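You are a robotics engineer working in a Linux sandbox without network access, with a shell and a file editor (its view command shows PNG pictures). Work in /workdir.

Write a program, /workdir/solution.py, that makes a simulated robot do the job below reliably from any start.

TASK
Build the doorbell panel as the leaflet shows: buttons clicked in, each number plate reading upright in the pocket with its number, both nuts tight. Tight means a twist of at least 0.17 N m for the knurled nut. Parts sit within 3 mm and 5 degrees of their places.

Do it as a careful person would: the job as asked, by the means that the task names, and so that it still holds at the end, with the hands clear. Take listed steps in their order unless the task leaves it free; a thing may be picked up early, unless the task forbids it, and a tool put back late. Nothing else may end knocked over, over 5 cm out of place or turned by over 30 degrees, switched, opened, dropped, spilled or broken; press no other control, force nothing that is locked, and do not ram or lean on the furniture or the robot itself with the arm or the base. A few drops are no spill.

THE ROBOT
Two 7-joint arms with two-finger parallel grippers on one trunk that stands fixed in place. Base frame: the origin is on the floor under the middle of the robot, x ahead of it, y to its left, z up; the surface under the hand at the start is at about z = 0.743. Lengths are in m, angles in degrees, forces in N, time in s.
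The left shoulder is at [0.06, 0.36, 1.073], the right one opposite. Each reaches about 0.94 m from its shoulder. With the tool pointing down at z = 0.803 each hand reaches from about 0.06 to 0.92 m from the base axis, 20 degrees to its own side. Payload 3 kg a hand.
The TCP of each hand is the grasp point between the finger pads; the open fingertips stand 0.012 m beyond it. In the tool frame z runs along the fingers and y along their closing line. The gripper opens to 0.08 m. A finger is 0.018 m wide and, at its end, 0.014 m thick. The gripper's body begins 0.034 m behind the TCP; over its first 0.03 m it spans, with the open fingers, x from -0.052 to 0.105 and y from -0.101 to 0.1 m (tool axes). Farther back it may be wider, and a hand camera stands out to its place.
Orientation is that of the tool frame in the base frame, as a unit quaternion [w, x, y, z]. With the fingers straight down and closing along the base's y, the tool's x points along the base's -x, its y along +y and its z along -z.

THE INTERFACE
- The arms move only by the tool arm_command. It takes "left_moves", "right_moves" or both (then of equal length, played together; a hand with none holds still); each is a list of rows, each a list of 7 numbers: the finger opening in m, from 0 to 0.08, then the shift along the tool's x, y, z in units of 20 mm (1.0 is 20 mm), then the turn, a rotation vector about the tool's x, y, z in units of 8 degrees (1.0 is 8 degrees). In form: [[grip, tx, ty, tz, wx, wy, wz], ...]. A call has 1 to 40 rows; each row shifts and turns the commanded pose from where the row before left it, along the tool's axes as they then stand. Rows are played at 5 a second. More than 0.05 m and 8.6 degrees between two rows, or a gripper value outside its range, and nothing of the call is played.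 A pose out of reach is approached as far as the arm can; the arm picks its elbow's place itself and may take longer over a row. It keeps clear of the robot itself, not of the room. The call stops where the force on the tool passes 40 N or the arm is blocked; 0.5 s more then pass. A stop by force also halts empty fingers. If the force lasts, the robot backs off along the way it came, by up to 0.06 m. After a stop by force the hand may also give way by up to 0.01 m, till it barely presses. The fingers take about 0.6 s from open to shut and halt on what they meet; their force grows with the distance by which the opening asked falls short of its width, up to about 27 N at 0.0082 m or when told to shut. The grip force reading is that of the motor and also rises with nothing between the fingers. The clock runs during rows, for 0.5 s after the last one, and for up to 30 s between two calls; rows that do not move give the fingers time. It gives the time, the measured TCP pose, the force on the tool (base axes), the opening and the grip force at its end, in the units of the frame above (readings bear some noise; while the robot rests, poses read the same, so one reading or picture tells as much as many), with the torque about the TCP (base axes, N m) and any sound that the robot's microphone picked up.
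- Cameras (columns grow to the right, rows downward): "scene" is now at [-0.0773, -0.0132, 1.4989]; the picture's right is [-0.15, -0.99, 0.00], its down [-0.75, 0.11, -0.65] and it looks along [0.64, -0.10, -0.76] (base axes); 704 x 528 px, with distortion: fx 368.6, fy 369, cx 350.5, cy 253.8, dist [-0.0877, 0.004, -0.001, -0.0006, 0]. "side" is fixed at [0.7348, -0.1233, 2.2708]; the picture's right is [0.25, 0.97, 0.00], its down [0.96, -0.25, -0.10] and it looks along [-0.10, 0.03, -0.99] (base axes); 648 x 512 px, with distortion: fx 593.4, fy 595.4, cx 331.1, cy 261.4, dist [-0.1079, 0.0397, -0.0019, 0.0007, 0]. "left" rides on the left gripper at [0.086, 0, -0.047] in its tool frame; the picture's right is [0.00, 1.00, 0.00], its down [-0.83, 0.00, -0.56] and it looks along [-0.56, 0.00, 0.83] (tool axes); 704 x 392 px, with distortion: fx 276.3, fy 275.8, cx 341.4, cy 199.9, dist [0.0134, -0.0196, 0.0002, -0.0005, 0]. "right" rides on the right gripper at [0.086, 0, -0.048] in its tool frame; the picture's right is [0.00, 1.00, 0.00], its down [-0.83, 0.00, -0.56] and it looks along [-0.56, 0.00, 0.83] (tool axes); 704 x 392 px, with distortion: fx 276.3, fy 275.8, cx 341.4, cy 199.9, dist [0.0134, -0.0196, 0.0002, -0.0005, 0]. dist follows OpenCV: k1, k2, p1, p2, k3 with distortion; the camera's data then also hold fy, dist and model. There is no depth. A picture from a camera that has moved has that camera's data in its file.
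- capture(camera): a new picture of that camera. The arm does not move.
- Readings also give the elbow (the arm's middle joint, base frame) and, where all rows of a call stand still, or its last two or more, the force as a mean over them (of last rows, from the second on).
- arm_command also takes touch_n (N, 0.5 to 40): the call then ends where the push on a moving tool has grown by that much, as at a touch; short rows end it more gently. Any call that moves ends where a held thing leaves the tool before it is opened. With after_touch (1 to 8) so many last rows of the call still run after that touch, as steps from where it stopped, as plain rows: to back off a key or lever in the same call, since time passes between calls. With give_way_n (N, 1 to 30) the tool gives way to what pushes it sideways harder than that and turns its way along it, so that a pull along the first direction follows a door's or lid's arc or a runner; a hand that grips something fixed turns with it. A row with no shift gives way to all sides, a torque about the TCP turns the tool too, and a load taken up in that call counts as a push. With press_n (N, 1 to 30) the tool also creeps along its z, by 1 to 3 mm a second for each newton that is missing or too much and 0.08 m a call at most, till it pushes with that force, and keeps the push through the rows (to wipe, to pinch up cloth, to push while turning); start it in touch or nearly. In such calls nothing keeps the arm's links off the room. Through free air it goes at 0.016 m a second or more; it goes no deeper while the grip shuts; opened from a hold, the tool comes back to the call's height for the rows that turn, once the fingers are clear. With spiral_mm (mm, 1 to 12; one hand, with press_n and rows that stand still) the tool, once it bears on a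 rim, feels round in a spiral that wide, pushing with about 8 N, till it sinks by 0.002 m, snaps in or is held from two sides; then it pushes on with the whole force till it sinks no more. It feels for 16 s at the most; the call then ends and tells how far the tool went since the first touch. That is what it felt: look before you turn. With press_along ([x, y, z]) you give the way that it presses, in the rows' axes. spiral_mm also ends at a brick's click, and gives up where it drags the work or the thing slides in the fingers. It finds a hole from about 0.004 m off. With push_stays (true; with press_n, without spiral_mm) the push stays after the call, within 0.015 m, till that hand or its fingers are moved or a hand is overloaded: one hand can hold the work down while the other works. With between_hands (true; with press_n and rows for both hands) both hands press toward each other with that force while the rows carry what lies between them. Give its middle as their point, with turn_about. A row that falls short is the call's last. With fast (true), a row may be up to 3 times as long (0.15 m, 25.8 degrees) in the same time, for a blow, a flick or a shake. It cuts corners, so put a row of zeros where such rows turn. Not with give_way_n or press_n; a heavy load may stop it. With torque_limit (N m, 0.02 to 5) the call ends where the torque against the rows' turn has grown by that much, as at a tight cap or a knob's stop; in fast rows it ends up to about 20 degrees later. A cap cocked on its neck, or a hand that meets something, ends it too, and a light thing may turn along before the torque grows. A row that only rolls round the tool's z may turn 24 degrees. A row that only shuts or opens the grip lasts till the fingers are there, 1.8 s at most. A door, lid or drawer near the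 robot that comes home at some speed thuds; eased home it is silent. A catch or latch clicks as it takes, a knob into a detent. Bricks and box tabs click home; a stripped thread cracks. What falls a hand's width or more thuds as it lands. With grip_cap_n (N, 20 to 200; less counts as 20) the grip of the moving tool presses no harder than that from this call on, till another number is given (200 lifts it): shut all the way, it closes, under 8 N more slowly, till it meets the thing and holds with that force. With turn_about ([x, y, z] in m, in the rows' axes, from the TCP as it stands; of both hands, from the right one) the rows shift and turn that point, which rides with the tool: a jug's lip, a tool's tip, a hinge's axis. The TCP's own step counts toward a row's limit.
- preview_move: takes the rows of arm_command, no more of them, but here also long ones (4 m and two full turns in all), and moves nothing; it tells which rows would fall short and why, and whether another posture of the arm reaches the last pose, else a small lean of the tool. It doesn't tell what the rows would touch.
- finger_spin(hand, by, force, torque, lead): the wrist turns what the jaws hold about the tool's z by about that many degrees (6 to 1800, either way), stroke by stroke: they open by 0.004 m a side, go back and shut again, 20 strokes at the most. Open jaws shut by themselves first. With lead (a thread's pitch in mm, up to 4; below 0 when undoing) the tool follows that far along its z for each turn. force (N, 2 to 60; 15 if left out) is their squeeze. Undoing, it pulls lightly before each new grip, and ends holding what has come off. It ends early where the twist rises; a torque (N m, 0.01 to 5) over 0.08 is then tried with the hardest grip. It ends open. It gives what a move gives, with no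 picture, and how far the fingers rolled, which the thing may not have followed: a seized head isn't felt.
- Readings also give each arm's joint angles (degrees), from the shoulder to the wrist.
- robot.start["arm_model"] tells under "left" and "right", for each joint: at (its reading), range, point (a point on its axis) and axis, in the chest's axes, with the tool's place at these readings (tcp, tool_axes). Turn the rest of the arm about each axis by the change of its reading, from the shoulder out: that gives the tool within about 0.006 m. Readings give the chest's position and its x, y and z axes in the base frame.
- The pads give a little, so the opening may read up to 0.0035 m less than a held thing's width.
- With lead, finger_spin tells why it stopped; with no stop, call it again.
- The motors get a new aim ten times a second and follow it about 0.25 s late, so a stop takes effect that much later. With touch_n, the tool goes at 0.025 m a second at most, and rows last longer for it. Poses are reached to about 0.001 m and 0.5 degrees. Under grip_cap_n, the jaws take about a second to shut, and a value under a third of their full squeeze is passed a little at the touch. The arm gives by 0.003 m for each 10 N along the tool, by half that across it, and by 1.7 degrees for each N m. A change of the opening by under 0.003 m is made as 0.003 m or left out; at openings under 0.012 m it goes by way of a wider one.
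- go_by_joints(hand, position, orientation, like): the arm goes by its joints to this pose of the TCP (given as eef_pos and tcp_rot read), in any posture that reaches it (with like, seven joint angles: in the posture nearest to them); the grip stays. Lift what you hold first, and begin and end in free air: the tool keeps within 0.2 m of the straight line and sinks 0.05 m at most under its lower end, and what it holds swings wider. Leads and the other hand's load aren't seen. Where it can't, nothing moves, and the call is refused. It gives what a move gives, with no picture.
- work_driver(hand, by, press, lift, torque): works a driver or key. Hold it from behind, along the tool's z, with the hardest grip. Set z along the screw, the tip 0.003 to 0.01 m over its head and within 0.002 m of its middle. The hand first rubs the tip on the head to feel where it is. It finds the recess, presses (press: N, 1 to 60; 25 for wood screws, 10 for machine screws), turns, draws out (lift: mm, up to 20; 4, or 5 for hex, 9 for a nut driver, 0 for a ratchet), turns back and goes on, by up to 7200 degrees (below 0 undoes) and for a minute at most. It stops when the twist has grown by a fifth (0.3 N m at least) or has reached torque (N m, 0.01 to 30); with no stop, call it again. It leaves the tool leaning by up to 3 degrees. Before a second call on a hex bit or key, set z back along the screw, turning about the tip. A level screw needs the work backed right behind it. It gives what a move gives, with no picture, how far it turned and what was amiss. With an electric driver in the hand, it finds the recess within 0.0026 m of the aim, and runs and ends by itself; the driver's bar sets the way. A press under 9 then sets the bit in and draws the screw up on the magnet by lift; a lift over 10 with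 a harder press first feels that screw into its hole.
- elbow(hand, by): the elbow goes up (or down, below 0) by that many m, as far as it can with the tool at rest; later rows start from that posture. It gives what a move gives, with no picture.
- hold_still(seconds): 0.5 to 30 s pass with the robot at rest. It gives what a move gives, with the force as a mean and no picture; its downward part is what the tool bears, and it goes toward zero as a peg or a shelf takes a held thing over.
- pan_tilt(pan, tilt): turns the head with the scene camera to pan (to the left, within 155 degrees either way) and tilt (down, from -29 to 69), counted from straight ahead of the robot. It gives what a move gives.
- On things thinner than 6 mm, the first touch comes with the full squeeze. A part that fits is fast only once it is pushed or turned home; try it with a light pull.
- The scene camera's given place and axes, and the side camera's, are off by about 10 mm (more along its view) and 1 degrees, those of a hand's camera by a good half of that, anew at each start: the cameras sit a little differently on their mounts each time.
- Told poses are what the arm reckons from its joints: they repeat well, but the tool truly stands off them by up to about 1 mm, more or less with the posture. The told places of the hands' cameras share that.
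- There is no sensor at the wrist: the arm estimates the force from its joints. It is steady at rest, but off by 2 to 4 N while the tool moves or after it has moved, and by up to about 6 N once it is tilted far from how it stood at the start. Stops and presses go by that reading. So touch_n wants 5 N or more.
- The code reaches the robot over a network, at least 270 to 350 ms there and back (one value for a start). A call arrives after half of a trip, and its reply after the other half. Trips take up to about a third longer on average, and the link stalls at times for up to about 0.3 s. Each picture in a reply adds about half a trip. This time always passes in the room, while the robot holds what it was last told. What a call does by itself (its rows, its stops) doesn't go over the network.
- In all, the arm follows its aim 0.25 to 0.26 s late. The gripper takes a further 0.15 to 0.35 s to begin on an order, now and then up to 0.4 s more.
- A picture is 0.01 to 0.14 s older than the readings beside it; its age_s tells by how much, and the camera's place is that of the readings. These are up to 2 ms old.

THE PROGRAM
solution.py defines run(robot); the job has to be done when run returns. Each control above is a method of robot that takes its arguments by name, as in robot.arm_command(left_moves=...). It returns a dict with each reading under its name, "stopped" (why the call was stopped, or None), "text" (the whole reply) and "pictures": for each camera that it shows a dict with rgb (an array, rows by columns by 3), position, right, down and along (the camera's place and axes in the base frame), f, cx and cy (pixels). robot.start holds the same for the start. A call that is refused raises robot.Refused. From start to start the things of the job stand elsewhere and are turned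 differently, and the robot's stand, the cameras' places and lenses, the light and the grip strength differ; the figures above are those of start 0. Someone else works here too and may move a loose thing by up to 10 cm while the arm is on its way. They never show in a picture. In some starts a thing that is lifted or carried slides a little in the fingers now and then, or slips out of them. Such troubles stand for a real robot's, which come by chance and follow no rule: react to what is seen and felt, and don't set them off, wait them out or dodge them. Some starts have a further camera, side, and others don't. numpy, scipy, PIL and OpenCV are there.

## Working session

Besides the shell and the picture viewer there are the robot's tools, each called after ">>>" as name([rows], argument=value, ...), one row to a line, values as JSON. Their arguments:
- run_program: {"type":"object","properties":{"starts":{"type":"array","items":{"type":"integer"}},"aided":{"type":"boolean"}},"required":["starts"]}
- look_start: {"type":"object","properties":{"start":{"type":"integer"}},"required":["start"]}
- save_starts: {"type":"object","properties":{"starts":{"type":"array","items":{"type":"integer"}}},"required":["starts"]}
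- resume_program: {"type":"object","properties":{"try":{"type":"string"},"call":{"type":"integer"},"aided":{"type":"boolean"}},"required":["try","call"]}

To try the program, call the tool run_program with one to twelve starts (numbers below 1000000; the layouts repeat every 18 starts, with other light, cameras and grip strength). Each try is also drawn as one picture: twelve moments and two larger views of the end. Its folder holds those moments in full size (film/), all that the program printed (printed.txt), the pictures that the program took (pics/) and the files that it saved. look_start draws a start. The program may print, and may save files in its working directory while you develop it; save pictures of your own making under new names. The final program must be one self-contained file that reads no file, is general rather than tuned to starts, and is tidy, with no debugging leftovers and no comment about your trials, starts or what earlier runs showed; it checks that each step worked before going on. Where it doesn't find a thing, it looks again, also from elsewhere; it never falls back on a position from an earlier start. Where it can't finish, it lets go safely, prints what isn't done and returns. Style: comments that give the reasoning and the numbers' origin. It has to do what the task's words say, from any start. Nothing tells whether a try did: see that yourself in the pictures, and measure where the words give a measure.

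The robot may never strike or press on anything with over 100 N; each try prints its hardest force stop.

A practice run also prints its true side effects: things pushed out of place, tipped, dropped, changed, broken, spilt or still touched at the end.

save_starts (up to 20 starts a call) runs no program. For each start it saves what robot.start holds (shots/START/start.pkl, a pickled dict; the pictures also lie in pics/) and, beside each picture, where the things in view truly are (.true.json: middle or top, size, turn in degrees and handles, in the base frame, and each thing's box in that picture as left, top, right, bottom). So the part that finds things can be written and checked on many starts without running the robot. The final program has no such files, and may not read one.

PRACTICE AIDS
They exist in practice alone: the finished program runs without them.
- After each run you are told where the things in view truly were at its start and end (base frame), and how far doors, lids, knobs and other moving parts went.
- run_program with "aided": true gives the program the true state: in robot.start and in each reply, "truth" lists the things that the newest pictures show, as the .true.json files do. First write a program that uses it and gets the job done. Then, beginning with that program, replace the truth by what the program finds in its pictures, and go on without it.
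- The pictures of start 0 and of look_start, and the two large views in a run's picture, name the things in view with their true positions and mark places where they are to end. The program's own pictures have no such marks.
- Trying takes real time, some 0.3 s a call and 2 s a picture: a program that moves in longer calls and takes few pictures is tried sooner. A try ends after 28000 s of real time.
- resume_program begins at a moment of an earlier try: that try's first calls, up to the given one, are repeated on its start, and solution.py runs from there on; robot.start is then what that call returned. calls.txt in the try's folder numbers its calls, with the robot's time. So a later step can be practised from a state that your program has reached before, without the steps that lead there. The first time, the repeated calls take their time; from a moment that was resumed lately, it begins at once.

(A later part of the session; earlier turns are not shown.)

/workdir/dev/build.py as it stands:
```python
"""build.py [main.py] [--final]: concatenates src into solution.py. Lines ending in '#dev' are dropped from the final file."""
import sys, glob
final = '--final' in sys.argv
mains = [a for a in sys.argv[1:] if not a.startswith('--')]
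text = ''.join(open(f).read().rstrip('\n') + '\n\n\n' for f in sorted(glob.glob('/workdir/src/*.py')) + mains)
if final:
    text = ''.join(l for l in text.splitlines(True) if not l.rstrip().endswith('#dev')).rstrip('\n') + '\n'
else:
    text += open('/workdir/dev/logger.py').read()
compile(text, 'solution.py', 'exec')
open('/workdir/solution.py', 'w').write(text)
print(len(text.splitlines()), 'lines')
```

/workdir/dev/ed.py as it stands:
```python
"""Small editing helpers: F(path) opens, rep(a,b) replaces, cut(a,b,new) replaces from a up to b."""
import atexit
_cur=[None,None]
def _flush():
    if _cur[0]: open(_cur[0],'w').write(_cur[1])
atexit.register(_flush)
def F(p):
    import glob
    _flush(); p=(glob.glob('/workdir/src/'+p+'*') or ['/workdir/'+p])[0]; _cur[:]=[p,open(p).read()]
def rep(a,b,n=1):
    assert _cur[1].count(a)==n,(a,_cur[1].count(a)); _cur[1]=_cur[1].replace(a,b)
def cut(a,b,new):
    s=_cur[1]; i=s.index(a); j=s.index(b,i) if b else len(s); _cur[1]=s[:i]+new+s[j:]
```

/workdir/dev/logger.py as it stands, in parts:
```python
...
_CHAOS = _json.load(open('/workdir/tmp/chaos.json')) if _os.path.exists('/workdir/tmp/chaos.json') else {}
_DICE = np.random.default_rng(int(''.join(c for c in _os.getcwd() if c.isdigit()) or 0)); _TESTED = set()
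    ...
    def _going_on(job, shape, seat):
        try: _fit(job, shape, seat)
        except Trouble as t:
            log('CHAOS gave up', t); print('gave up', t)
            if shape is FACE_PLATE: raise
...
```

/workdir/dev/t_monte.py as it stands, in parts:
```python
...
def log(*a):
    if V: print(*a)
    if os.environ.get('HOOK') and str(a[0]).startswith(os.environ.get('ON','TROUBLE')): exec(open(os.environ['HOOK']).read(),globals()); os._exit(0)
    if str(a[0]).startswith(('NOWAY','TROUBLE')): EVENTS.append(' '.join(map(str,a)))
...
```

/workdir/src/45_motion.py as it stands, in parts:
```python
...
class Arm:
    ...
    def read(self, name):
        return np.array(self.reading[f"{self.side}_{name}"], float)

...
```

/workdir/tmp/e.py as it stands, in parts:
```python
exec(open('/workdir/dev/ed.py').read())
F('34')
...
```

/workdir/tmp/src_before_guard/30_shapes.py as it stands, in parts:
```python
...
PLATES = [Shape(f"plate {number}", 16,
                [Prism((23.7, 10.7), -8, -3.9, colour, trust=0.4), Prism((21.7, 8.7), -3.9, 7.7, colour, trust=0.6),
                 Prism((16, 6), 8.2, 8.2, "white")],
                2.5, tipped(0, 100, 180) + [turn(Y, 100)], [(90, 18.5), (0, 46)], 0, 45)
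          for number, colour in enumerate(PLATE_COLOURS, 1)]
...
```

```bash
cd /workdir && cat src/22_colour.py src/25_calibration.py src/30_shapes.py src/32_fit.py
```

```text
# ======================================================================================
# Telling materials by colour
# ======================================================================================

# A tint is (log red/green, log blue/green), counted from that of grey. It stays the same in
# light and shade. The figures are medians over hand pictures of each material.
MAT_TINT, WOOD_TINT, TAPE_TINT = np.array([[-0.18, -0.13], [0.17, -0.26], [-0.01, 0.04]])
WOOD_LIGHTER = 0.37  # than the mat, in log brightness
# For each colour: the direction of its tint, the spread of that, and the least strength.
# The strength parts green from the mat, orange from the wood, yellow from a blend of the two.
HUES = {"red": (-12, 15, 0.3), "orange": (-50, 17, 0.45), "yellow": (-86, 19, 0.28), "green": (-139, 18, 0.33),
        "teal": (-179, 18, 0.24), "blue": (124, 28, 0.2), "purple": (64, 18, 0.2), "pink": (20, 16, 0.18)}
LABELS = ["unseen", "ground", "mixed", "white", "grey", "black", *HUES]


def evidence(**weights):
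    """How much each label speaks for a material (1) or against it (-1)."""
    weights = {"unseen": 0, "ground": -1, "mixed": 0.2, "white": 0, "grey": 0, "black": 0, **weights}
    return np.array([weights.get(label, -0.5) for label in LABELS], np.float32)


EVIDENCE = {**{colour: evidence(**{colour: 1}) for colour in HUES},
            "brass": evidence(yellow=1, orange=0.5, mixed=0.3, white=-0.3),
            "white": evidence(white=1, grey=0.8, black=0.3, mixed=0.3),
            "black": evidence(black=1, grey=0.7, white=-0.3),
            "steel": evidence(white=1, grey=1, black=1, mixed=1, ground=-0.6),
            "mirror": evidence(white=1, grey=1, black=1, mixed=1, ground=-0.1),
            "hole": evidence(black=1, mixed=0.5, white=-0.5, ground=0),
            "window": evidence(ground=1, white=-1, grey=-0.5)}


def tints(rgb):
    logs = np.log(rgb + np.float32(8))
    return logs[..., ::2] - logs[..., 1:2]


def colour_cast(views):
    """The tint that a camera gives to grey, from the mat around the panel."""
    points = plane(-PANEL_HALF - 0.045, PANEL_HALF + 0.045, 5 * MM, MAT_Z)
    points = points[~inside(points, [-PANEL_HALF, PANEL_HALF], 0.02)]
    return np.median(np.concatenate([tints(view.colours(points[view.sees(points)])) for view in views]), 0) - MAT_TINT


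def label_pixels(view):
    """For each pixel, its index into LABELS."""
    smooth = blurred(view.rgb, 0.7)
    tint, bright = tints(smooth) - np.float32(view.cast), np.log(smooth.max(2) + 8)
    strength, hue = length(tint), np.degrees(np.arctan2(tint[..., 1], tint[..., 0]))
    size = bright.shape[::-1]

    def enlarged(coarse):
        return cv2.resize(coarse.astype(np.float32), size)

    rays = view.rays(plane((1.5, 1.5), np.array(size) - 2.5, 4)[..., :2])
    high, low = view.on_level(rays, MAT_Z), view.on_level(rays, BENCH_Z)
    mat = (enlarged(inside(high, MAT, 10 * MM)) > 0) & (length(tint - MAT_TINT) < 0.08)
    wood = (enlarged(inside(high, MAT, -3 * MM)) < 1) & (length(tint - WOOD_TINT) < 0.11)

    # Brightness counts against that of the mat in the same light; 4.85 is its usual level.
    level, weight = (blurred(each[::4, ::4], 10)
                     for each in (bright * (mat | wood) - WOOD_LIGHTER * wood, mat | wood))
    bright -= enlarged((level + 4.85e-3) / (weight + 1e-3))
    tape = (enlarged(inside(low, TAPE, 4 * MM)) > 0) & (length(tint - TAPE_TINT) < 0.06) & (bright < 0.4)

    labels = np.full(bright.shape, LABELS.index("mixed"), np.uint8)
    for name, least in (("black", -9), ("grey", -0.1), ("white", 0.25)):
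        labels[(strength < 0.13) & (bright > least)] = LABELS.index(name)
    for name, (direction, spread, least) in HUES.items():
        labels[(strength > least) & (np.abs(wrapped(hue - direction)) < spread)] = LABELS.index(name)
    panel = np.any([inside(view.on_level(rays, z), [-PANEL_HALF, PANEL_HALF], MM) for z in (0, MAT_Z / 2, MAT_Z)], 0)
    printed = inside(view.on_level(rays, FLOOR), [POCKETS[3] - (0.025, 0.012), POCKETS[4] + (0.025, 0.012)])
    printed |= length(view.on_level(rays, FLOOR)[..., :2] - SPEAKER_WELL) < 0.025
    panel = (enlarged(panel) > 0) & (strength < 0.18)
    labels[panel & (enlarged(printed) > 0)] = LABELS.index("unseen")  # white there may be print or a part
    labels[mat | wood | tape | (panel & (bright < 0.25))] = LABELS.index("ground")
    return labels * view.usable * (enlarged(inside(low, BENCH, -6 * MM)) > 0.5)
class Sighting:
    """The marks of the panel that one hand picture shows."""

    def __init__(self, view, panel):
        self.view = view
        self.numbers, self.digits = find_digits(view, panel)
        self.rim, self.rim_pixels, self.rim_normals = find_outline(view, panel)

    def misses(self):
        """In pixels, for the camera as the view now has it."""
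        digits = self.view.project(DIGITS[self.numbers]) - self.digits
        rim = np.sum((self.view.project(self.rim) - self.rim_pixels) * self.rim_normals, 1)
        return np.r_[digits.ravel(), 0.5 * rim]


class Calibration:
    """Where the panel stands as one arm reckons, and how its camera sits on the mount."""

    # What each value may be off by: the panel's place and turn (it lies level), and the
    # camera's place and turn (after the robot's description).
    SPREAD = np.r_[[0.05] * 3, np.radians([0.05, 0.05, 10]), [5 * MM, 5 * MM, 10 * MM], np.radians([0.7] * 3)]
    PIXEL_NOISE = 0.4

    def __init__(self, panel):
        self.seed = self.panel = panel
        self.values = np.zeros(len(self.SPREAD))
        self.sightings = []
        self.cast = np.zeros(2)

    def apply(self, view):
        view.camera = inverse(self.panel) @ view.told @ nudged(np.eye(4), self.values[6:])
        view.tool, view.cast = inverse(self.panel) @ view.told_tool, self.cast

    def misses(self, scaled):
        self.values = scaled * self.SPREAD
        self.panel = nudged(self.seed, self.values[:6])
        for sighting in self.sightings:
            self.apply(sighting.view)
        return np.concatenate([scaled] + [each.misses() / self.PIXEL_NOISE for each in self.sightings])

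    def solve(self):
        start = self.values / self.SPREAD
        self.misses(start + least_squares(lambda step: self.misses(start + step), 0 * start, loss="soft_l1").x)

    def add(self, view):
        """Takes in one more picture; tells whether it shows the panel."""
        reach, yaws = (0.2, [0]) if self.sightings else (0.25, np.arange(-9, 9.1, 1.5))
        panel = match_panel(view, np.eye(4), reach, yaws, 2 * MM)[1]
        earlier = self.sightings
        # The second pass finds the marks anew, from where the first one expects them.
        for guess in (panel, np.eye(4)):
            sighting = Sighting(view, guess)
            self.sightings = earlier + [sighting]
            self.solve()
        if len(sighting.numbers) >= 4 and np.median(np.abs(sighting.misses())) < 1:
            self.cast = colour_cast([each.view for each in self.sightings])
            return True
        self.sightings = earlier
        self.solve()
        return False


# ======================================================================================
# The parts' shapes
# ======================================================================================

class Prism:
    """An upright cylinder (radius) or box (two half widths) of a part. Sizes are in mm.

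    One without height is a mark on a face. Trust is less for rounded or mirroring edges,
    which don't show quite where they are.
    """

    def __init__(self, half, bottom, top, material, centre=(0, 0), trust=1.0, facing=1):
        self.half, self.centre = np.atleast_1d(half) * MM, np.array([*centre, 0]) * MM
        self.bottom, self.top = bottom * MM, top * MM
        self.material, self.trust, self.facing = material, trust, facing
        self.round, self.flat = len(self.half) == 1, bottom == top

    def distance(self, points):
        across = (points - self.centre)[..., :2]
        across = length(across)[..., None] if self.round else np.abs(across)
        along = np.maximum(self.bottom - points[..., 2:], points[..., 2:] - self.top)
        excess = np.concatenate([across - self.half, along], -1)
        deepest = np.maximum(np.maximum(excess[..., 0], excess[..., 1]), excess[..., -1])
        return length(np.maximum(excess, 0)) + np.minimum(deepest, 0)

    def corners(self, sides):
        if self.round:
            return self.centre + self.half * turn(Z, np.arange(sides) * 360 / sides)[:, :3, 0]
        return self.centre + np.array([[1, -1, 0], [1, 1, 0], [-1, 1, 0], [-1, -1, 0]]) * [*self.half, 0]

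    def edges(self, spacing):
        """Rows of: point, tangent, the normals of the two faces, sharpness, trust."""
        rows = []

        def line(a, b, one, other, sharp):
            count = max(1, round(length(b - a) / spacing))
            for share in (np.arange(count) + 0.5) / count:
                rows.append([*(a + share * (b - a)), *unit(b - a), *one, *other, sharp, self.trust])

        sides = max(16, round(6.3 * self.half[0] / spacing))
        ring = self.corners(sides)
        if self.round:  # the middles of the polygon's sides are to lie on the circle
            ring = self.centre + (ring - self.centre) / np.cos(np.pi / sides)
        ends = [(self.top, self.facing)] if self.flat else [(self.top, 1), (self.bottom, -1)]
        for (a, b), (z, up) in itertools.product(zip(ring, np.roll(ring, -1, 0)), ends):
            line(a + z * Z, b + z * Z, up * Z, up * Z if self.flat else unit(np.cross(b - a, Z)), True)
        if not self.flat:
            ring = self.corners(48)
            normals = unit(np.cross(ring - np.roll(ring, 1, 0), Z))
            for corner, one, other in zip(ring, normals, np.roll(normals, -1, 0)):
                line(corner + self.bottom * Z, corner + self.top * Z, one, other, not self.round)
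        return np.array(rows)


class Shape:
    """A kind of part. Its origin is the middle of its outline and height, z points up.

    Sizes are in mm. The sides are the ways to grip it, as the heading of the closing line
    and the width there; the first one suits its seat. The fingertips go past the handle by depth.
    """

    def __init__(self, name, height, prisms, spacing, rests, sides, depth, self_righting=30, handle=(0, 0, 0)):
        self.name, self.height, self.prisms = name, height * MM, prisms
        self.sides, self.depth, self.handle = sides, depth * MM, np.array(handle) * MM
        self.self_righting = self_righting  # it falls back onto its foot from this tilt
        self.solids = [prism for prism in prisms if not prism.flat]
        self.round = all(prism.round for prism in prisms)
        self.rests = np.array(rests)  # the ways in which it can lie on a level top
        self.edges = np.concatenate([prism.edges(spacing * MM) for prism in prisms])
        self.hull = np.concatenate([solid.corners(16) + z * Z for solid in self.solids
                                    for z in (solid.bottom, solid.top)])
        self.radius = length(self.hull).max()
        self.skin, self.normals, self.materials = self.cover(1.6 * spacing * MM)
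        self.evidence = np.array([EVIDENCE[material] for material in self.materials])
        self.wobble = np.degrees(2.5 * MM / self.radius)  # what a fit of its tilt may be off by
        self._shown = {}

    def distance(self, points):
        return np.min([solid.distance(points) for solid in self.solids], 0)

    def relief(self, points):
        """The height of the upright part's top at each point; -1 beside it and in its windows."""
        heights = np.full(points.shape[:-1], -1.0)
        for prism in self.prisms:
            over = prism.distance(points * [1, 1, 0] + prism.top * Z) <= 0
            heights[over] = -1 if prism.material == "window" else prism.top
        return heights

    def cover(self, spacing):
        """Evenly spread points on the surface, their normals and their materials."""
        ticks = np.arange(-self.radius, self.radius, spacing)
        # A skew lattice meets all faces alike.
        points = rotated(turn(unit(np.array([1, 2, 3])), 50), np.stack(grid(ticks, ticks, ticks), 1))
        points = points[np.abs(self.distance(points)) < spacing / 2]
        normals = unit(np.stack([self.distance(points + 1e-5 * axis) - self.distance(points)
                                 for axis in (X, Y, Z)], 1))
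        points = points - self.distance(points)[:, None] * normals
        materials = np.full(len(points), self.prisms[0].material, object)
        for prism in self.prisms:
            # A mark may stand a little proud of the face that bears it.
            onto = points * [1, 1, 0] + prism.top * Z if prism.flat else points
            bears = (prism.distance(onto) < 0.01 * MM) & (length(onto - points) < 2 * MM)
            points[bears], materials[bears] = onto[bears], prism.material
        if self.name == "nut":  # its flat faces are polished
            materials[(materials == "steel") & (np.abs(normals[:, 2]) > 0.7)] = "mirror"
        return points, normals, materials

    def unhidden(self, points, eye):
        """Which of the points on the part the part itself doesn't hide from the eye."""
        way = np.geomspace(0.7 * MM, 50 * MM, 14)[:, None, None] * unit(eye - points)
        return self.distance(points + way).min(0) > -0.05 * MM

    def visible_edges(self, eye):
        """Points, tangents and trust of the edges that show from the eye (part's frame)."""
        sight = unit(eye - self.edges[:, :3])
        one, other = (np.sum(sight * self.edges[:, i:i + 3], 1) > 0 for i in (6, 9))
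        edges = self.edges[np.where(self.edges[:, 12] > 0, one | other, one ^ other)]
        edges = edges[self.unhidden(edges[:, :3], eye)]
        return edges[:, :3], edges[:, 3:6], edges[:, 13]

    def shown(self, eyes):
        """For each eye (part's frame), the area with which each point of the skin shows."""
        sights = unit(eyes)
        cells, which = np.unique(np.round(4 * sights), axis=0, return_inverse=True)
        for cell in map(tuple, cells):
            if cell not in self._shown:
                far = 0.15 * unit(np.array(cell))
                self._shown[cell] = self.unhidden(self.skin + 0.7 * MM * self.normals, far)
        table = np.array([self._shown[cell] for cell in map(tuple, cells)])
        return np.maximum(sights @ self.normals.T, 0) * table[which.ravel()] * (4 / len(self.skin))


def tipped(*degrees):
    return [turn(X, angle) for angle in degrees]


SPEAKER = Shape("speaker", 16, [Prism(23, -7.5, 7.5, "black")], 4, tipped(0, 90), [(0, 46)], 0.5, 45)
BUTTON = Shape("button", 19, [Prism(8, -9.2, 6.7, "brass"), Prism(5.65, 8.3, 8.3, "white")],
               1.7, tipped(0, 90, 180), [(0, 16)], 1, 34)
NUT = Shape("nut", 16, [Prism(12.3, -3, 8, "steel"), Prism(7, -8, -3, "steel", trust=0.5),
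                        Prism(3.35, 8, 8, "hole"), Prism(3.35, -8, -8, "hole", facing=-1)],
            1.8, tipped(0, 43, 90, 180), [(0, 24.6)], 0, 30)
PLATE_COLOURS = ["red", "orange", "yellow", "green", "teal", "blue", "purple", "pink"]  # 1 to 8
PLATES = [Shape(f"plate {number}", 16,
                [Prism((23.7, 10.7), -8, -3.9, colour, trust=0.4), Prism((21.7, 8.7), -3.9, 7.7, colour, trust=0.6),
                 Prism((16, 6), 8.2, 8.2, "white")],
                2.5, tipped(0, 100, 180) + [turn(Y, 100)], [(90, 18.5), (0, 46)], 0, 45)
          for number, colour in enumerate(PLATE_COLOURS, 1)]
BACK_PANEL = Shape("back panel", 0, [Prism(PANEL_HALF / MM, MAT_Z / MM, 0, "black")], 8, tipped(0), [], 0)
BAR_X = 26 * MM
FACE_PLATE = Shape("face plate", 24,
                   [Prism(PANEL_HALF / MM, -12, -9.7, "steel"), Prism((6, 60), -9.7, 11, "white", (BAR_X / MM, 0), 0.2),
                    Prism(27, -9.7, 3, "steel", SPEAKER_WELL / MM, 0.2)]
                   + [Prism(half, -9.7, -9.7, "window", centre / MM) for half, centres in
                      (((23.25, 10.3), POCKETS), (9.4, SOCKETS), (4.2, STUDS)) for centre in centres],
                   7, tipped(0), [(0, 14)], 1, handle=(BAR_X / MM, 0, 3))
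def edge_matches(shape, frame, view, reach):
    """The part's visible edge points, the pixels they snap to, their normals and weights."""
    points, tangents, trust = shape.visible_edges(placed(inverse(frame), view.eye[None])[0])
    seen = view.sees(placed(frame, points))
    pixels, normals = view.across(placed(frame, points[seen]), rotated(frame, tangents[seen]))
    pixels, contrast = view.snap(pixels, normals, reach)
    return points[seen], pixels, normals, trust[seen] * np.clip(contrast / 0.08 - 0.15, 0, 1)


def refine(shape, frame, views, spread, reaches=(4, 2.5, 1.5, 1.5)):
    """Moves the part's edges onto the pictures' edges.

    The spread says how far it may shift (m) and turn (degrees) along each of the views' axes.
    """
    spread = np.r_[spread[:3], np.radians(spread[3:])]
    scaled = np.zeros(6)
    for reach in reaches:
        current = nudged(frame, scaled * spread)
        probes = nudged(current, 1e-5 * np.eye(6))
        misses, slopes, weights = [], [], []
        for view in views:
            points, pixels, normals, weight = edge_matches(shape, current, view, reach)
            miss = np.sum((view.project(placed(current, points)) - pixels) * normals, -1)
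            probed = np.sum((view.project(placed(probes, points)) - pixels) * normals, -1)
            misses.append(miss)
            slopes.append((probed - miss).T / 1e-5 * spread)
            weights.append(weight)
        misses, slopes, weights = (np.concatenate(each) for each in (misses, slopes, weights))
        step = np.zeros(6)
        for tolerance in (reach, reach / 2, reach / 3, reach / 3):  # stray edges count ever less
            weighted = slopes.T * (weights / (1 + ((misses + slopes @ step) / tolerance) ** 2))
            step = -np.linalg.solve(weighted @ slopes + np.eye(6), weighted @ misses + scaled)
        scaled += step
    return nudged(frame, scaled * spread)
```

```bash
cd /workdir && python3 - <<'E'
exec(open('/workdir/dev/ed.py').read())
F('dev/logger.py')
rep("""        try: _fit(job, shape, seat)
""","""        if shape is PLATES[3] and _DICE.random() < _CHAOS.get('pop', 0): log('CHAOS pop'); job.arms[0].sounds.append('pop')
        try: _fit(job, shape, seat)
""")
E
echo '{"speaker":0.3,"nut":0.9,"plate":0.2,"button":0.15,"face":0.5,"pop":0.3}' > tmp/chaos.json
OMP_NUM_THREADS=1 python3 dev/t_monte.py 1 1; python3 dev/build.py; cat runs/03[0-4]*/trace.txt | grep -B1 legibility | grep -v "^--" | paste - - | grep "tilt 0 " | awk '{v=$NF; if(v<0)v=-v; print v}' | sort -n | awk '{a[NR]=$1} END{print NR, a[1],a[2],a[3],a[5],a[10],a[int(NR/2)]}'
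```

```text
1 [-0.05 -0.46] yaw 7 cpu 29   arms 2, setup events 0
2445 lines
313 0.479363 0.4968870158733711 0.5067743486300217 0.513239 0.529165 0.6194935674612407
```

>>> run_program(starts=[67,230,232,233,236,238,240,241,242,245], aided=true)

```text
start 67: the program ran to its end; ended at 2205 s after 862 calls; force stops 1, the hardest at 40 N; side effects: none; picture: runs/035_start67/film.png
truly, at the start (base frame, m): round speaker middle [0.265, -0.582, 0.753], turned 74.0 degrees; number plate middle [0.248, -0.892, 0.747], turned 162.0 degrees; number plate middle [0.316, -0.687, 0.753], turned 144.0 degrees; number plate middle [0.422, -0.827, 0.753], turned 84.0 degrees; number plate middle [0.19, -0.657, 0.753], turned 64.0 degrees; number plate middle [0.355, -0.756, 0.753], turned 104.0 degrees; number plate middle [0.174, -0.809, 0.75], turned 7.0 degrees; number plate middle [0.254, -0.738, 0.753], turned 108.0 degrees; number plate middle [0.301, -0.927, 0.75], turned -97.0 degrees; face plate middle [0.645, -0.254, 0.757], turned -133.0 degrees; bell button middle [0.787, -0.273, 0.754], turned -64.0 degrees; bell button middle [0.837, -0.217, 0.743], turned -43.0 degrees; bell button middle [0.783, -0.429, 0.754], turned 154.0 degrees; bell button middle [0.734, -0.377, 0.754], turned 20.0 degrees; bell button middle [0.837, -0.382, 0.754], turned -171.0 degrees; bell button middle [0.787, -0.322, 0.754], turned 131.0 degrees
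truly, at the end (base frame, m): round speaker middle [0.598, -0.51, 0.777], turned 153.0 degrees; number plate middle [0.556, -0.581, 0.777], turned -133.0 degrees; number plate middle [0.53, -0.556, 0.777], turned -133.0 degrees; number plate middle [0.504, -0.532, 0.777], turned -133.0 degrees; number plate middle [0.477, -0.508, 0.777], turned -133.0 degrees; number plate middle [0.493, -0.649, 0.777], turned -133.0 degrees; number plate middle [0.466, -0.624, 0.777], turned -132.0 degrees; number plate middle [0.44, -0.6, 0.777], turned -133.0 degrees; number plate middle [0.413, -0.575, 0.777], turned -133.0 degrees; face plate middle [0.512, -0.55, 0.787], turned -133.0 degrees; bell button middle [0.492, -0.597, 0.778], turned -63.0 degrees; bell button middle [0.44, -0.547, 0.778], turned 72.0 degrees; bell button middle [0.504, -0.48, 0.778], turned 167.0 degrees; bell button middle [0.53, -0.504, 0.778], turned 15.0 degrees; bell button middle [0.466, -0.572, 0.778], turned -167.0 degrees; bell button middle [0.519, -0.621, 0.778], turned 101.0 degrees
real 4627 cpu 218 sim 2205 calls 862

start 230: the program ran to its end; ended at 2120 s after 913 calls; force stops 0; side effects: none; picture: runs/035_start230/film.png
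truly, at the start (base frame, m): round speaker middle [0.464, -0.102, 0.748], turned -83.0 degrees; number plate middle [0.676, -0.156, 0.748], turned 147.0 degrees; number plate middle [0.665, -0.039, 0.748], turned 144.0 degrees; number plate middle [0.683, -0.311, 0.739], turned -121.0 degrees; number plate middle [0.53, -0.133, 0.748], turned 177.0 degrees; number plate middle [0.745, -0.23, 0.748], turned 108.0 degrees; number plate middle [0.575, -0.269, 0.748], turned 61.0 degrees; number plate middle [0.601, -0.066, 0.748], turned -57.0 degrees; number plate middle [0.75, -0.141, 0.748], turned 173.0 degrees; face plate middle [0.456, 0.438, 0.752], turned -83.0 degrees; bell button middle [0.597, 0.563, 0.75], turned 85.0 degrees; bell button middle [0.645, 0.486, 0.75], turned -175.0 degrees; bell button middle [0.802, 0.483, 0.741], turned -71.0 degrees; bell button middle [0.615, 0.446, 0.75], turned -177.0 degrees; bell button middle [0.569, 0.614, 0.739], turned 8.0 degrees; bell button middle [0.576, 0.52, 0.75], turned 18.0 degrees
truly, at the end (base frame, m): round speaker middle [0.621, 0.237, 0.772], turned -78.0 degrees; number plate middle [0.649, 0.159, 0.772], turned -83.0 degrees; number plate middle [0.613, 0.155, 0.772], turned -83.0 degrees; number plate middle [0.577, 0.151, 0.772], turned -83.0 degrees; number plate middle [0.541, 0.146, 0.772], turned -83.0 degrees; number plate middle [0.659, 0.067, 0.772], turned -83.0 degrees; number plate middle [0.624, 0.062, 0.772], turned -83.0 degrees; number plate middle [0.588, 0.059, 0.772], turned -83.0 degrees; number plate middle [0.552, 0.054, 0.772], turned -83.0 degrees; face plate middle [0.596, 0.145, 0.782], turned -83.0 degrees; bell button middle [0.655, 0.105, 0.774], turned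 36.0 degrees; bell button middle [0.572, 0.188, 0.774], turned 150.0 degrees; bell button middle [0.619, 0.1, 0.774], turned -105.0 degrees; bell button middle [0.608, 0.193, 0.774], turned -112.0 degrees; bell button middle [0.583, 0.096, 0.774], turned -41.0 degrees; bell button middle [0.537, 0.184, 0.774], turned -25.0 degrees
gave up the nut isn't where it was
real 4318 cpu 216 sim 2120 calls 913

start 232: the program ran to its end; ended at 2548 s after 1029 calls; force stops 0; side effects: none; picture: runs/035_start232/film.png
truly, at the start (base frame, m): round speaker middle [0.531, -0.142, 0.763], turned -85.0 degrees; number plate middle [0.772, -0.308, 0.761], turned -99.0 degrees; number plate middle [0.647, -0.103, 0.763], turned 103.0 degrees; number plate middle [0.598, -0.298, 0.763], turned 24.0 degrees; number plate middle [0.601, -0.193, 0.763], turned 83.0 degrees; number plate middle [0.677, -0.178, 0.763], turned 125.0 degrees; number plate middle [0.73, -0.244, 0.763], turned 90.0 degrees; number plate middle [0.68, -0.315, 0.761], turned -129.0 degrees; number plate middle [0.8, -0.124, 0.763], turned -23.0 degrees; face plate middle [0.541, 0.398, 0.767], turned -85.0 degrees; bell button middle [0.648, 0.544, 0.764], turned 76.0 degrees; bell button middle [0.762, 0.487, 0.764], turned 39.0 degrees; bell button middle [0.717, 0.615, 0.755], turned 46.0 degrees; bell button middle [0.754, 0.58, 0.754], turned 2.0 degrees; bell button middle [0.706, 0.479, 0.764], turned 20.0 degrees; bell button middle [0.637, 0.472, 0.764], turned -101.0 degrees
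truly, at the end (base frame, m): round speaker middle [0.702, 0.19, 0.787], turned -80.0 degrees; number plate middle [0.727, 0.113, 0.787], turned -85.0 degrees; number plate middle [0.691, 0.11, 0.787], turned -85.0 degrees; number plate middle [0.655, 0.107, 0.787], turned -85.0 degrees; number plate middle [0.619, 0.104, 0.787], turned -86.0 degrees; number plate middle [0.734, 0.02, 0.787], turned -85.0 degrees; number plate middle [0.698, 0.017, 0.787], turned -85.0 degrees; number plate middle [0.663, 0.014, 0.787], turned -85.0 degrees; number plate middle [0.626, 0.012, 0.787], turned -85.0 degrees; face plate middle [0.674, 0.1, 0.797], turned -85.0 degrees; bell button middle [0.731, 0.058, 0.788], turned 38.0 degrees; bell button middle [0.615, 0.142, 0.788], turned 0.0 degrees; bell button middle [0.623, 0.049, 0.788], turned -52.0 degrees; bell button middle [0.659, 0.052, 0.788], turned -146.0 degrees; bell button middle [0.651, 0.145, 0.788], turned -11.0 degrees; bell button middle [0.723, 0.151, 0.788], turned -150.0 degrees
real 5353 cpu 208 sim 2548 calls 1029

start 233: the program ran to its end; ended at 2449 s after 1021 calls; force stops 0; side effects: none; picture: runs/035_start233/film.png
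truly, at the start (base frame, m): round speaker middle [0.575, -0.484, 0.741], turned -30.0 degrees; number plate middle [0.462, -0.386, 0.75], turned 97.0 degrees; number plate middle [0.703, -0.421, 0.749], turned -66.0 degrees; number plate middle [0.717, -0.337, 0.75], turned 132.0 degrees; number plate middle [0.54, -0.214, 0.75], turned 123.0 degrees; number plate middle [0.641, -0.335, 0.75], turned 18.0 degrees; number plate middle [0.723, -0.22, 0.75], turned -145.0 degrees; number plate middle [0.478, -0.285, 0.75], turned 102.0 degrees; number plate middle [0.629, -0.208, 0.75], turned 61.0 degrees; face plate middle [0.484, 0.29, 0.754], turned -87.0 degrees; bell button middle [0.635, 0.382, 0.751], turned 34.0 degrees; bell button middle [0.686, 0.428, 0.751], turned 2.0 degrees; bell button middle [0.704, 0.307, 0.751], turned 97.0 degrees; bell button middle [0.675, 0.479, 0.742], turned 57.0 degrees; bell button middle [0.655, 0.439, 0.751], turned -157.0 degrees; bell button middle [0.593, 0.386, 0.751], turned -33.0 degrees
truly, at the end (base frame, m): number plate middle [0.657, -0.002, 0.774], turned -87.0 degrees; number plate middle [0.62, -0.004, 0.774], turned -87.0 degrees; number plate middle [0.585, -0.005, 0.774], turned -87.0 degrees; number plate middle [0.549, -0.007, 0.774], turned -87.0 degrees; number plate middle [0.662, -0.095, 0.774], turned -87.0 degrees; number plate middle [0.626, -0.096, 0.774], turned -87.0 degrees; number plate middle [0.59, -0.099, 0.774], turned -87.0 degrees; number plate middle [0.553, -0.1, 0.774], turned -87.0 degrees; face plate middle [0.604, -0.013, 0.784], turned -87.0 degrees; bell button middle [0.659, -0.057, 0.775], turned -19.0 degrees; bell button middle [0.588, -0.06, 0.775], turned -38.0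 degrees; bell button middle [0.619, 0.034, 0.775], turned 147.0 degrees; bell button middle [0.552, -0.062, 0.775], turned 179.0 degrees; bell button middle [0.623, -0.059, 0.775], turned 150.0 degrees; bell button middle [0.583, 0.032, 0.775], turned -57.0 degrees; bell button middle [0.655, 0.036, 0.775], turned 121.0 degrees
real 5116 cpu 202 sim 2448 calls 1021

start 236: the program ran to its end; ended at 2123 s after 868 calls; force stops 0; side effects: none; picture: runs/035_start236/film.png
truly, at the start (base frame, m): round speaker middle [0.435, -0.186, 0.757], turned -7.0 degrees; number plate middle [0.652, -0.406, 0.748], turned 76.0 degrees; number plate middle [0.526, -0.372, 0.755], turned 46.0 degrees; number plate middle [0.719, -0.18, 0.757], turned 21.0 degrees; number plate middle [0.554, -0.168, 0.757], turned -89.0 degrees; number plate middle [0.709, -0.371, 0.753], turned -122.0 degrees; number plate middle [0.513, -0.254, 0.757], turned -105.0 degrees; number plate middle [0.465, -0.427, 0.748], turned 92.0 degrees; number plate middle [0.604, -0.232, 0.757], turned -134.0 degrees; face plate middle [0.464, 0.349, 0.761], turned -85.0 degrees; bell button middle [0.681, 0.428, 0.759], turned -20.0 degrees; bell button middle [0.677, 0.483, 0.759], turned -104.0 degrees; bell button middle [0.699, 0.275, 0.759], turned 48.0 degrees; bell button middle [0.518, 0.525, 0.75], turned 91.0 degrees; bell button middle [0.56, 0.438, 0.759], turned 18.0 degrees; bell button middle [0.63, 0.497, 0.759], turned -35.0 degrees
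truly, at the end (base frame, m): round speaker middle [0.623, 0.143, 0.781], turned 4.0 degrees; number plate middle [0.648, 0.065, 0.781], turned -85.0 degrees; number plate middle [0.612, 0.061, 0.781], turned -85.0 degrees; number plate middle [0.576, 0.058, 0.781], turned -85.0 degrees; number plate middle [0.54, 0.055, 0.781], turned -85.0 degrees; number plate middle [0.656, -0.028, 0.781], turned -85.0 degrees; number plate middle [0.621, -0.031, 0.781], turned -85.0 degrees; number plate middle [0.585, -0.034, 0.781], turned -85.0 degrees; number plate middle [0.548, -0.038, 0.781], turned -85.0 degrees; face plate middle [0.595, 0.052, 0.791], turned -85.0 degrees; bell button middle [0.653, 0.01, 0.783], turned -55.0 degrees; bell button middle [0.545, 0.0, 0.783], turned -159.0 degrees; bell button middle [0.608, 0.099, 0.783], turned 110.0 degrees; bell button middle [0.581, 0.003, 0.783], turned -11.0 degrees; bell button middle [0.537, 0.093, 0.783], turned -20.0 degrees; bell button middle [0.617, 0.007, 0.783], turned 156.0 degrees
real 4426 cpu 141 sim 2123 calls 868

start 238: the program ran to its end; ended at 2965 s after 1186 calls; force stops 0; side effects: none; picture: runs/035_start238/film.png
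truly, at the start (base frame, m): round speaker middle [0.344, -0.154, 0.767], turned -174.0 degrees; number plate middle [0.553, -0.15, 0.767], turned 79.0 degrees; number plate middle [0.598, -0.324, 0.767], turned -170.0 degrees; number plate middle [0.624, -0.243, 0.767], turned 29.0 degrees; number plate middle [0.346, -0.237, 0.767], turned 23.0 degrees; number plate middle [0.409, -0.35, 0.767], turned -104.0 degrees; number plate middle [0.624, -0.128, 0.767], turned 162.0 degrees; number plate middle [0.352, -0.347, 0.767], turned 178.0 degrees; number plate middle [0.573, -0.416, 0.758], turned -46.0 degrees; face plate middle [0.368, 0.361, 0.771], turned -87.0 degrees; bell button middle [0.533, 0.381, 0.768], turned -112.0 degrees; bell button middle [0.59, 0.456, 0.768], turned -28.0 degrees; bell button middle [0.592, 0.341, 0.768], turned -48.0 degrees; bell button middle [0.474, 0.325, 0.768], turned 48.0 degrees; bell button middle [0.546, 0.416, 0.768], turned -120.0 degrees; bell button middle [0.474, 0.507, 0.768], turned 129.0 degrees
truly, at the end (base frame, m): round speaker middle [0.521, 0.148, 0.791], turned -157.0 degrees; number plate middle [0.543, 0.07, 0.791], turned -87.0 degrees; number plate middle [0.507, 0.068, 0.791], turned -87.0 degrees; number plate middle [0.471, 0.066, 0.791], turned -87.0 degrees; number plate middle [0.435, 0.064, 0.791], turned -87.0 degrees; number plate middle [0.548, -0.023, 0.791], turned -87.0 degrees; number plate middle [0.512, -0.024, 0.791], turned -87.0 degrees; number plate middle [0.476, -0.026, 0.791], turned -87.0 degrees; number plate middle [0.44, -0.029, 0.791], turned -87.0 degrees; face plate middle [0.49, 0.059, 0.801], turned -87.0 degrees; bell button middle [0.433, 0.102, 0.792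], turned 177.0 degrees; bell button middle [0.51, 0.013, 0.792], turned -74.0 degrees; bell button middle [0.469, 0.104, 0.792], turned -65.0 degrees; bell button middle [0.541, 0.108, 0.792], turned 16.0 degrees; bell button middle [0.546, 0.015, 0.792], turned -169.0 degrees; bell button middle [0.474, 0.011, 0.792], turned 61.0 degrees
real 6323 cpu 292 sim 2965 calls 1185

start 240: the program ran to its end; ended at 2151 s after 912 calls; force stops 1, the hardest at 40 N; side effects: none; picture: runs/035_start240/film.png
truly, at the start (base frame, m): round speaker middle [0.62, -0.293, 0.756], turned 92.0 degrees; number plate middle [0.53, -0.201, 0.756], turned -90.0 degrees; number plate middle [0.69, -0.253, 0.756], turned 83.0 degrees; number plate middle [0.737, -0.362, 0.756], turned -96.0 degrees; number plate middle [0.613, -0.223, 0.756], turned -79.0 degrees; number plate middle [0.815, -0.276, 0.756], turned 101.0 degrees; number plate middle [0.575, -0.474, 0.747], turned -2.0 degrees; number plate middle [0.544, -0.291, 0.756], turned -160.0 degrees; number plate middle [0.669, -0.386, 0.756], turned -114.0 degrees; face plate middle [0.555, 0.311, 0.76], turned -85.0 degrees; bell button middle [0.702, 0.387, 0.758], turned -22.0 degrees; bell button middle [0.661, 0.336, 0.758], turned -99.0 degrees; bell button middle [0.793, 0.414, 0.747], turned 95.0 degrees; bell button middle [0.688, 0.264, 0.758], turned -10.0 degrees; bell button middle [0.718, 0.445, 0.758], turned -86.0 degrees; bell button middle [0.742, 0.351, 0.758], turned -85.0 degrees
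truly, at the end (base frame, m): round speaker middle [0.715, 0.104, 0.78], turned 84.0 degrees; number plate middle [0.739, 0.026, 0.78], turned -86.0 degrees; number plate middle [0.703, 0.023, 0.78], turned -85.0 degrees; number plate middle [0.667, 0.02, 0.78], turned -85.0 degrees; number plate middle [0.631, 0.017, 0.78], turned -85.0 degrees; number plate middle [0.746, -0.068, 0.78], turned -85.0 degrees; number plate middle [0.71, -0.07, 0.78], turned -85.0 degrees; number plate middle [0.674, -0.073, 0.78], turned -86.0 degrees; number plate middle [0.638, -0.076, 0.78], turned -85.0 degrees; face plate middle [0.686, 0.013, 0.79], turned -86.0 degrees; bell button middle [0.707, -0.032, 0.782], turned -42.0 degrees; bell button middle [0.627, 0.055, 0.782], turned -65.0 degrees; bell button middle [0.635, -0.038, 0.782], turned 153.0 degrees; bell button middle [0.735, 0.063, 0.782], turned -48.0 degrees; bell button middle [0.671, -0.035, 0.782], turned -138.0 degrees; bell button middle [0.742, -0.029, 0.782], turned -108.0 degrees
real 4634 cpu 161 sim 2151 calls 912

start 241: the program ran to its end; ended at 2286 s after 917 calls; force stops 1, the hardest at 44 N; side effects: none; picture: runs/035_start241/film.png
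truly, at the start (base frame, m): round speaker middle [0.468, -0.359, 0.749], turned 72.0 degrees; number plate middle [0.642, -0.36, 0.749], turned -102.0 degrees; number plate middle [0.591, -0.307, 0.749], turned 126.0 degrees; number plate middle [0.538, -0.282, 0.749], turned 103.0 degrees; number plate middle [0.695, -0.25, 0.749], turned 82.0 degrees; number plate middle [0.69, -0.364, 0.749], turned 90.0 degrees; number plate middle [0.708, -0.437, 0.749], turned 145.0 degrees; number plate middle [0.523, -0.471, 0.74], turned 69.0 degrees; number plate middle [0.444, -0.45, 0.745], turned 46.0 degrees; face plate middle [0.551, 0.283, 0.753], turned -93.0 degrees; bell button middle [0.767, 0.356, 0.751], turned -18.0 degrees; bell button middle [0.665, 0.329, 0.751], turned 46.0 degrees; bell button middle [0.698, 0.222, 0.751], turned -123.0 degrees; bell button middle [0.748, 0.229, 0.751], turned -134.0 degrees; bell button middle [0.74, 0.411, 0.751], turned -95.0 degrees; bell button middle [0.679, 0.365, 0.751], turned 0.0 degrees
truly, at the end (base frame, m): round speaker middle [0.68, 0.056, 0.773], turned 103.0 degrees; number plate middle [0.694, -0.024, 0.773], turned -93.0 degrees; number plate middle [0.658, -0.023, 0.773], turned -93.0 degrees; number plate middle [0.623, -0.021, 0.773], turned -93.0 degrees; number plate middle [0.587, -0.018, 0.773], turned -94.0 degrees; number plate middle [0.689, -0.118, 0.773], turned -94.0 degrees; number plate middle [0.653, -0.116, 0.773], turned -94.0 degrees; number plate middle [0.617, -0.114, 0.773], turned -94.0 degrees; number plate middle [0.581, -0.111, 0.773], turned -93.0 degrees; face plate middle [0.641, -0.03, 0.783], turned -93.0 degrees; bell button middle [0.619, -0.075, 0.775],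 turned -47.0 degrees; bell button middle [0.588, 0.02, 0.775], turned -7.0 degrees; bell button middle [0.66, 0.016, 0.775], turned -79.0 degrees; bell button middle [0.624, 0.018, 0.775], turned -160.0 degrees; bell button middle [0.583, -0.073, 0.775], turned -130.0 degrees; bell button middle [0.655, -0.077, 0.775], turned 0.0 degrees
real 4948 cpu 174 sim 2286 calls 917

start 242: the program ran to its end; ended at 2755 s after 1108 calls; force stops 0; side effects: none; picture: runs/035_start242/film.png
truly, at the start (base frame, m): round speaker middle [0.554, -0.151, 0.749], turned -3.0 degrees; number plate middle [0.492, -0.339, 0.749], turned -118.0 degrees; number plate middle [0.562, -0.222, 0.749], turned 146.0 degrees; number plate middle [0.75, -0.247, 0.749], turned 7.0 degrees; number plate middle [0.712, -0.352, 0.746], turned -128.0 degrees; number plate middle [0.762, -0.184, 0.749], turned 71.0 degrees; number plate middle [0.682, -0.169, 0.749], turned -74.0 degrees; number plate middle [0.629, -0.409, 0.74], turned 131.0 degrees; number plate middle [0.776, -0.331, 0.749], turned 72.0 degrees; face plate middle [0.545, 0.375, 0.753], turned -89.0 degrees; bell button middle [0.789, 0.412, 0.74], turned -88.0 degrees; bell button middle [0.695, 0.392, 0.751], turned 92.0 degrees; bell button middle [0.707, 0.326, 0.751], turned -16.0 degrees; bell button middle [0.673, 0.574, 0.742], turned 23.0 degrees; bell button middle [0.727, 0.474, 0.751], turned -24.0 degrees; bell button middle [0.693, 0.467, 0.751], turned -66.0 degrees
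truly, at the end (base frame, m): round speaker middle [0.688, 0.157, 0.773], turned 3.0 degrees; number plate middle [0.707, 0.077, 0.773], turned -89.0 degrees; number plate middle [0.671, 0.078, 0.773], turned -89.0 degrees; number plate middle [0.635, 0.077, 0.773], turned -89.0 degrees; number plate middle [0.599, 0.077, 0.773], turned -89.0 degrees; number plate middle [0.708, -0.015, 0.773], turned -89.0 degrees; number plate middle [0.672, -0.016, 0.773], turned -89.0 degrees; number plate middle [0.636, -0.016, 0.773], turned -89.0 degrees; number plate middle [0.6, -0.016, 0.773], turned -89.0 degrees; face plate middle [0.653, 0.069, 0.783], turned -89.0 degrees; bell button middle [0.707, 0.023, 0.775], turned -160.0 degrees; bell button middle [0.634, 0.115, 0.775], turned 55.0 degrees; bell button middle [0.706, 0.116, 0.775], turned -57.0 degrees; bell button middle [0.635, 0.022, 0.775], turned -90.0 degrees; bell button middle [0.671, 0.022, 0.775], turned 4.0 degrees; bell button middle [0.598, 0.114, 0.775], turned -109.0 degrees
real 5744 cpu 271 sim 2754 calls 1108

start 245: the program ran to its end; ended at 1869 s after 863 calls; force stops 0; side effects: none; picture: runs/035_start245/film.png
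truly, at the start (base frame, m): round speaker middle [0.417, -0.288, 0.753], turned -87.0 degrees; number plate middle [0.475, -0.521, 0.744], turned -95.0 degrees; number plate middle [0.525, -0.288, 0.753], turned -93.0 degrees; number plate middle [0.655, -0.391, 0.753], turned -29.0 degrees; number plate middle [0.446, -0.437, 0.753], turned 125.0 degrees; number plate middle [0.414, -0.524, 0.744], turned 45.0 degrees; number plate middle [0.607, -0.308, 0.753], turned 124.0 degrees; number plate middle [0.579, -0.395, 0.753], turned -85.0 degrees; number plate middle [0.586, -0.472, 0.753], turned -163.0 degrees; face plate middle [0.511, 0.254, 0.757], turned -96.0 degrees; bell button middle [0.619, 0.276, 0.754], turned -127.0 degrees; bell button middle [0.657, 0.356, 0.754], turned 119.0 degrees; bell button middle [0.727, 0.157, 0.754], turned 151.0 degrees; bell button middle [0.675, 0.224, 0.754], turned 2.0 degrees; bell button middle [0.725, 0.36, 0.754], turned -74.0 degrees; bell button middle [0.669, 0.269, 0.754], turned 147.0 degrees
truly, at the end (base frame, m): round speaker middle [0.628, 0.022, 0.777], turned -145.0 degrees; number plate middle [0.638, -0.06, 0.777], turned -96.0 degrees; number plate middle [0.73, -0.044, 0.753], turned -13.0 degrees; number plate middle [0.567, -0.053, 0.777], turned -96.0 degrees; number plate middle [0.531, -0.05, 0.777], turned -96.0 degrees; number plate middle [0.629, -0.153, 0.777], turned -96.0 degrees; number plate middle [0.593, -0.15, 0.777], turned -95.0 degrees; number plate middle [0.558, -0.145, 0.777], turned -96.0 degrees; number plate middle [0.521, -0.142, 0.777], turned -96.0 degrees; face plate middle [0.526, 0.187, 0.783], turned -97.0 degrees; bell button middle [0.571, -0.015, 0.778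], turned -155.0 degrees; bell button middle [0.633, -0.115, 0.778], turned 88.0 degrees; bell button middle [0.642, -0.023, 0.778], turned 114.0 degrees; bell button middle [0.607, -0.019, 0.778], turned 55.0 degrees; bell button middle [0.597, -0.111, 0.778], turned -111.0 degrees; bell button middle [0.535, -0.012, 0.778], turned 123.0 degrees
gave up there is no way to grasp the plate 2
gave up the face plate is nowhere to be seen
Stopped: the face plate is nowhere to be seen. Not fitted: face plate, nut, nut.
real 3326 cpu 200 sim 1869 calls 863
```

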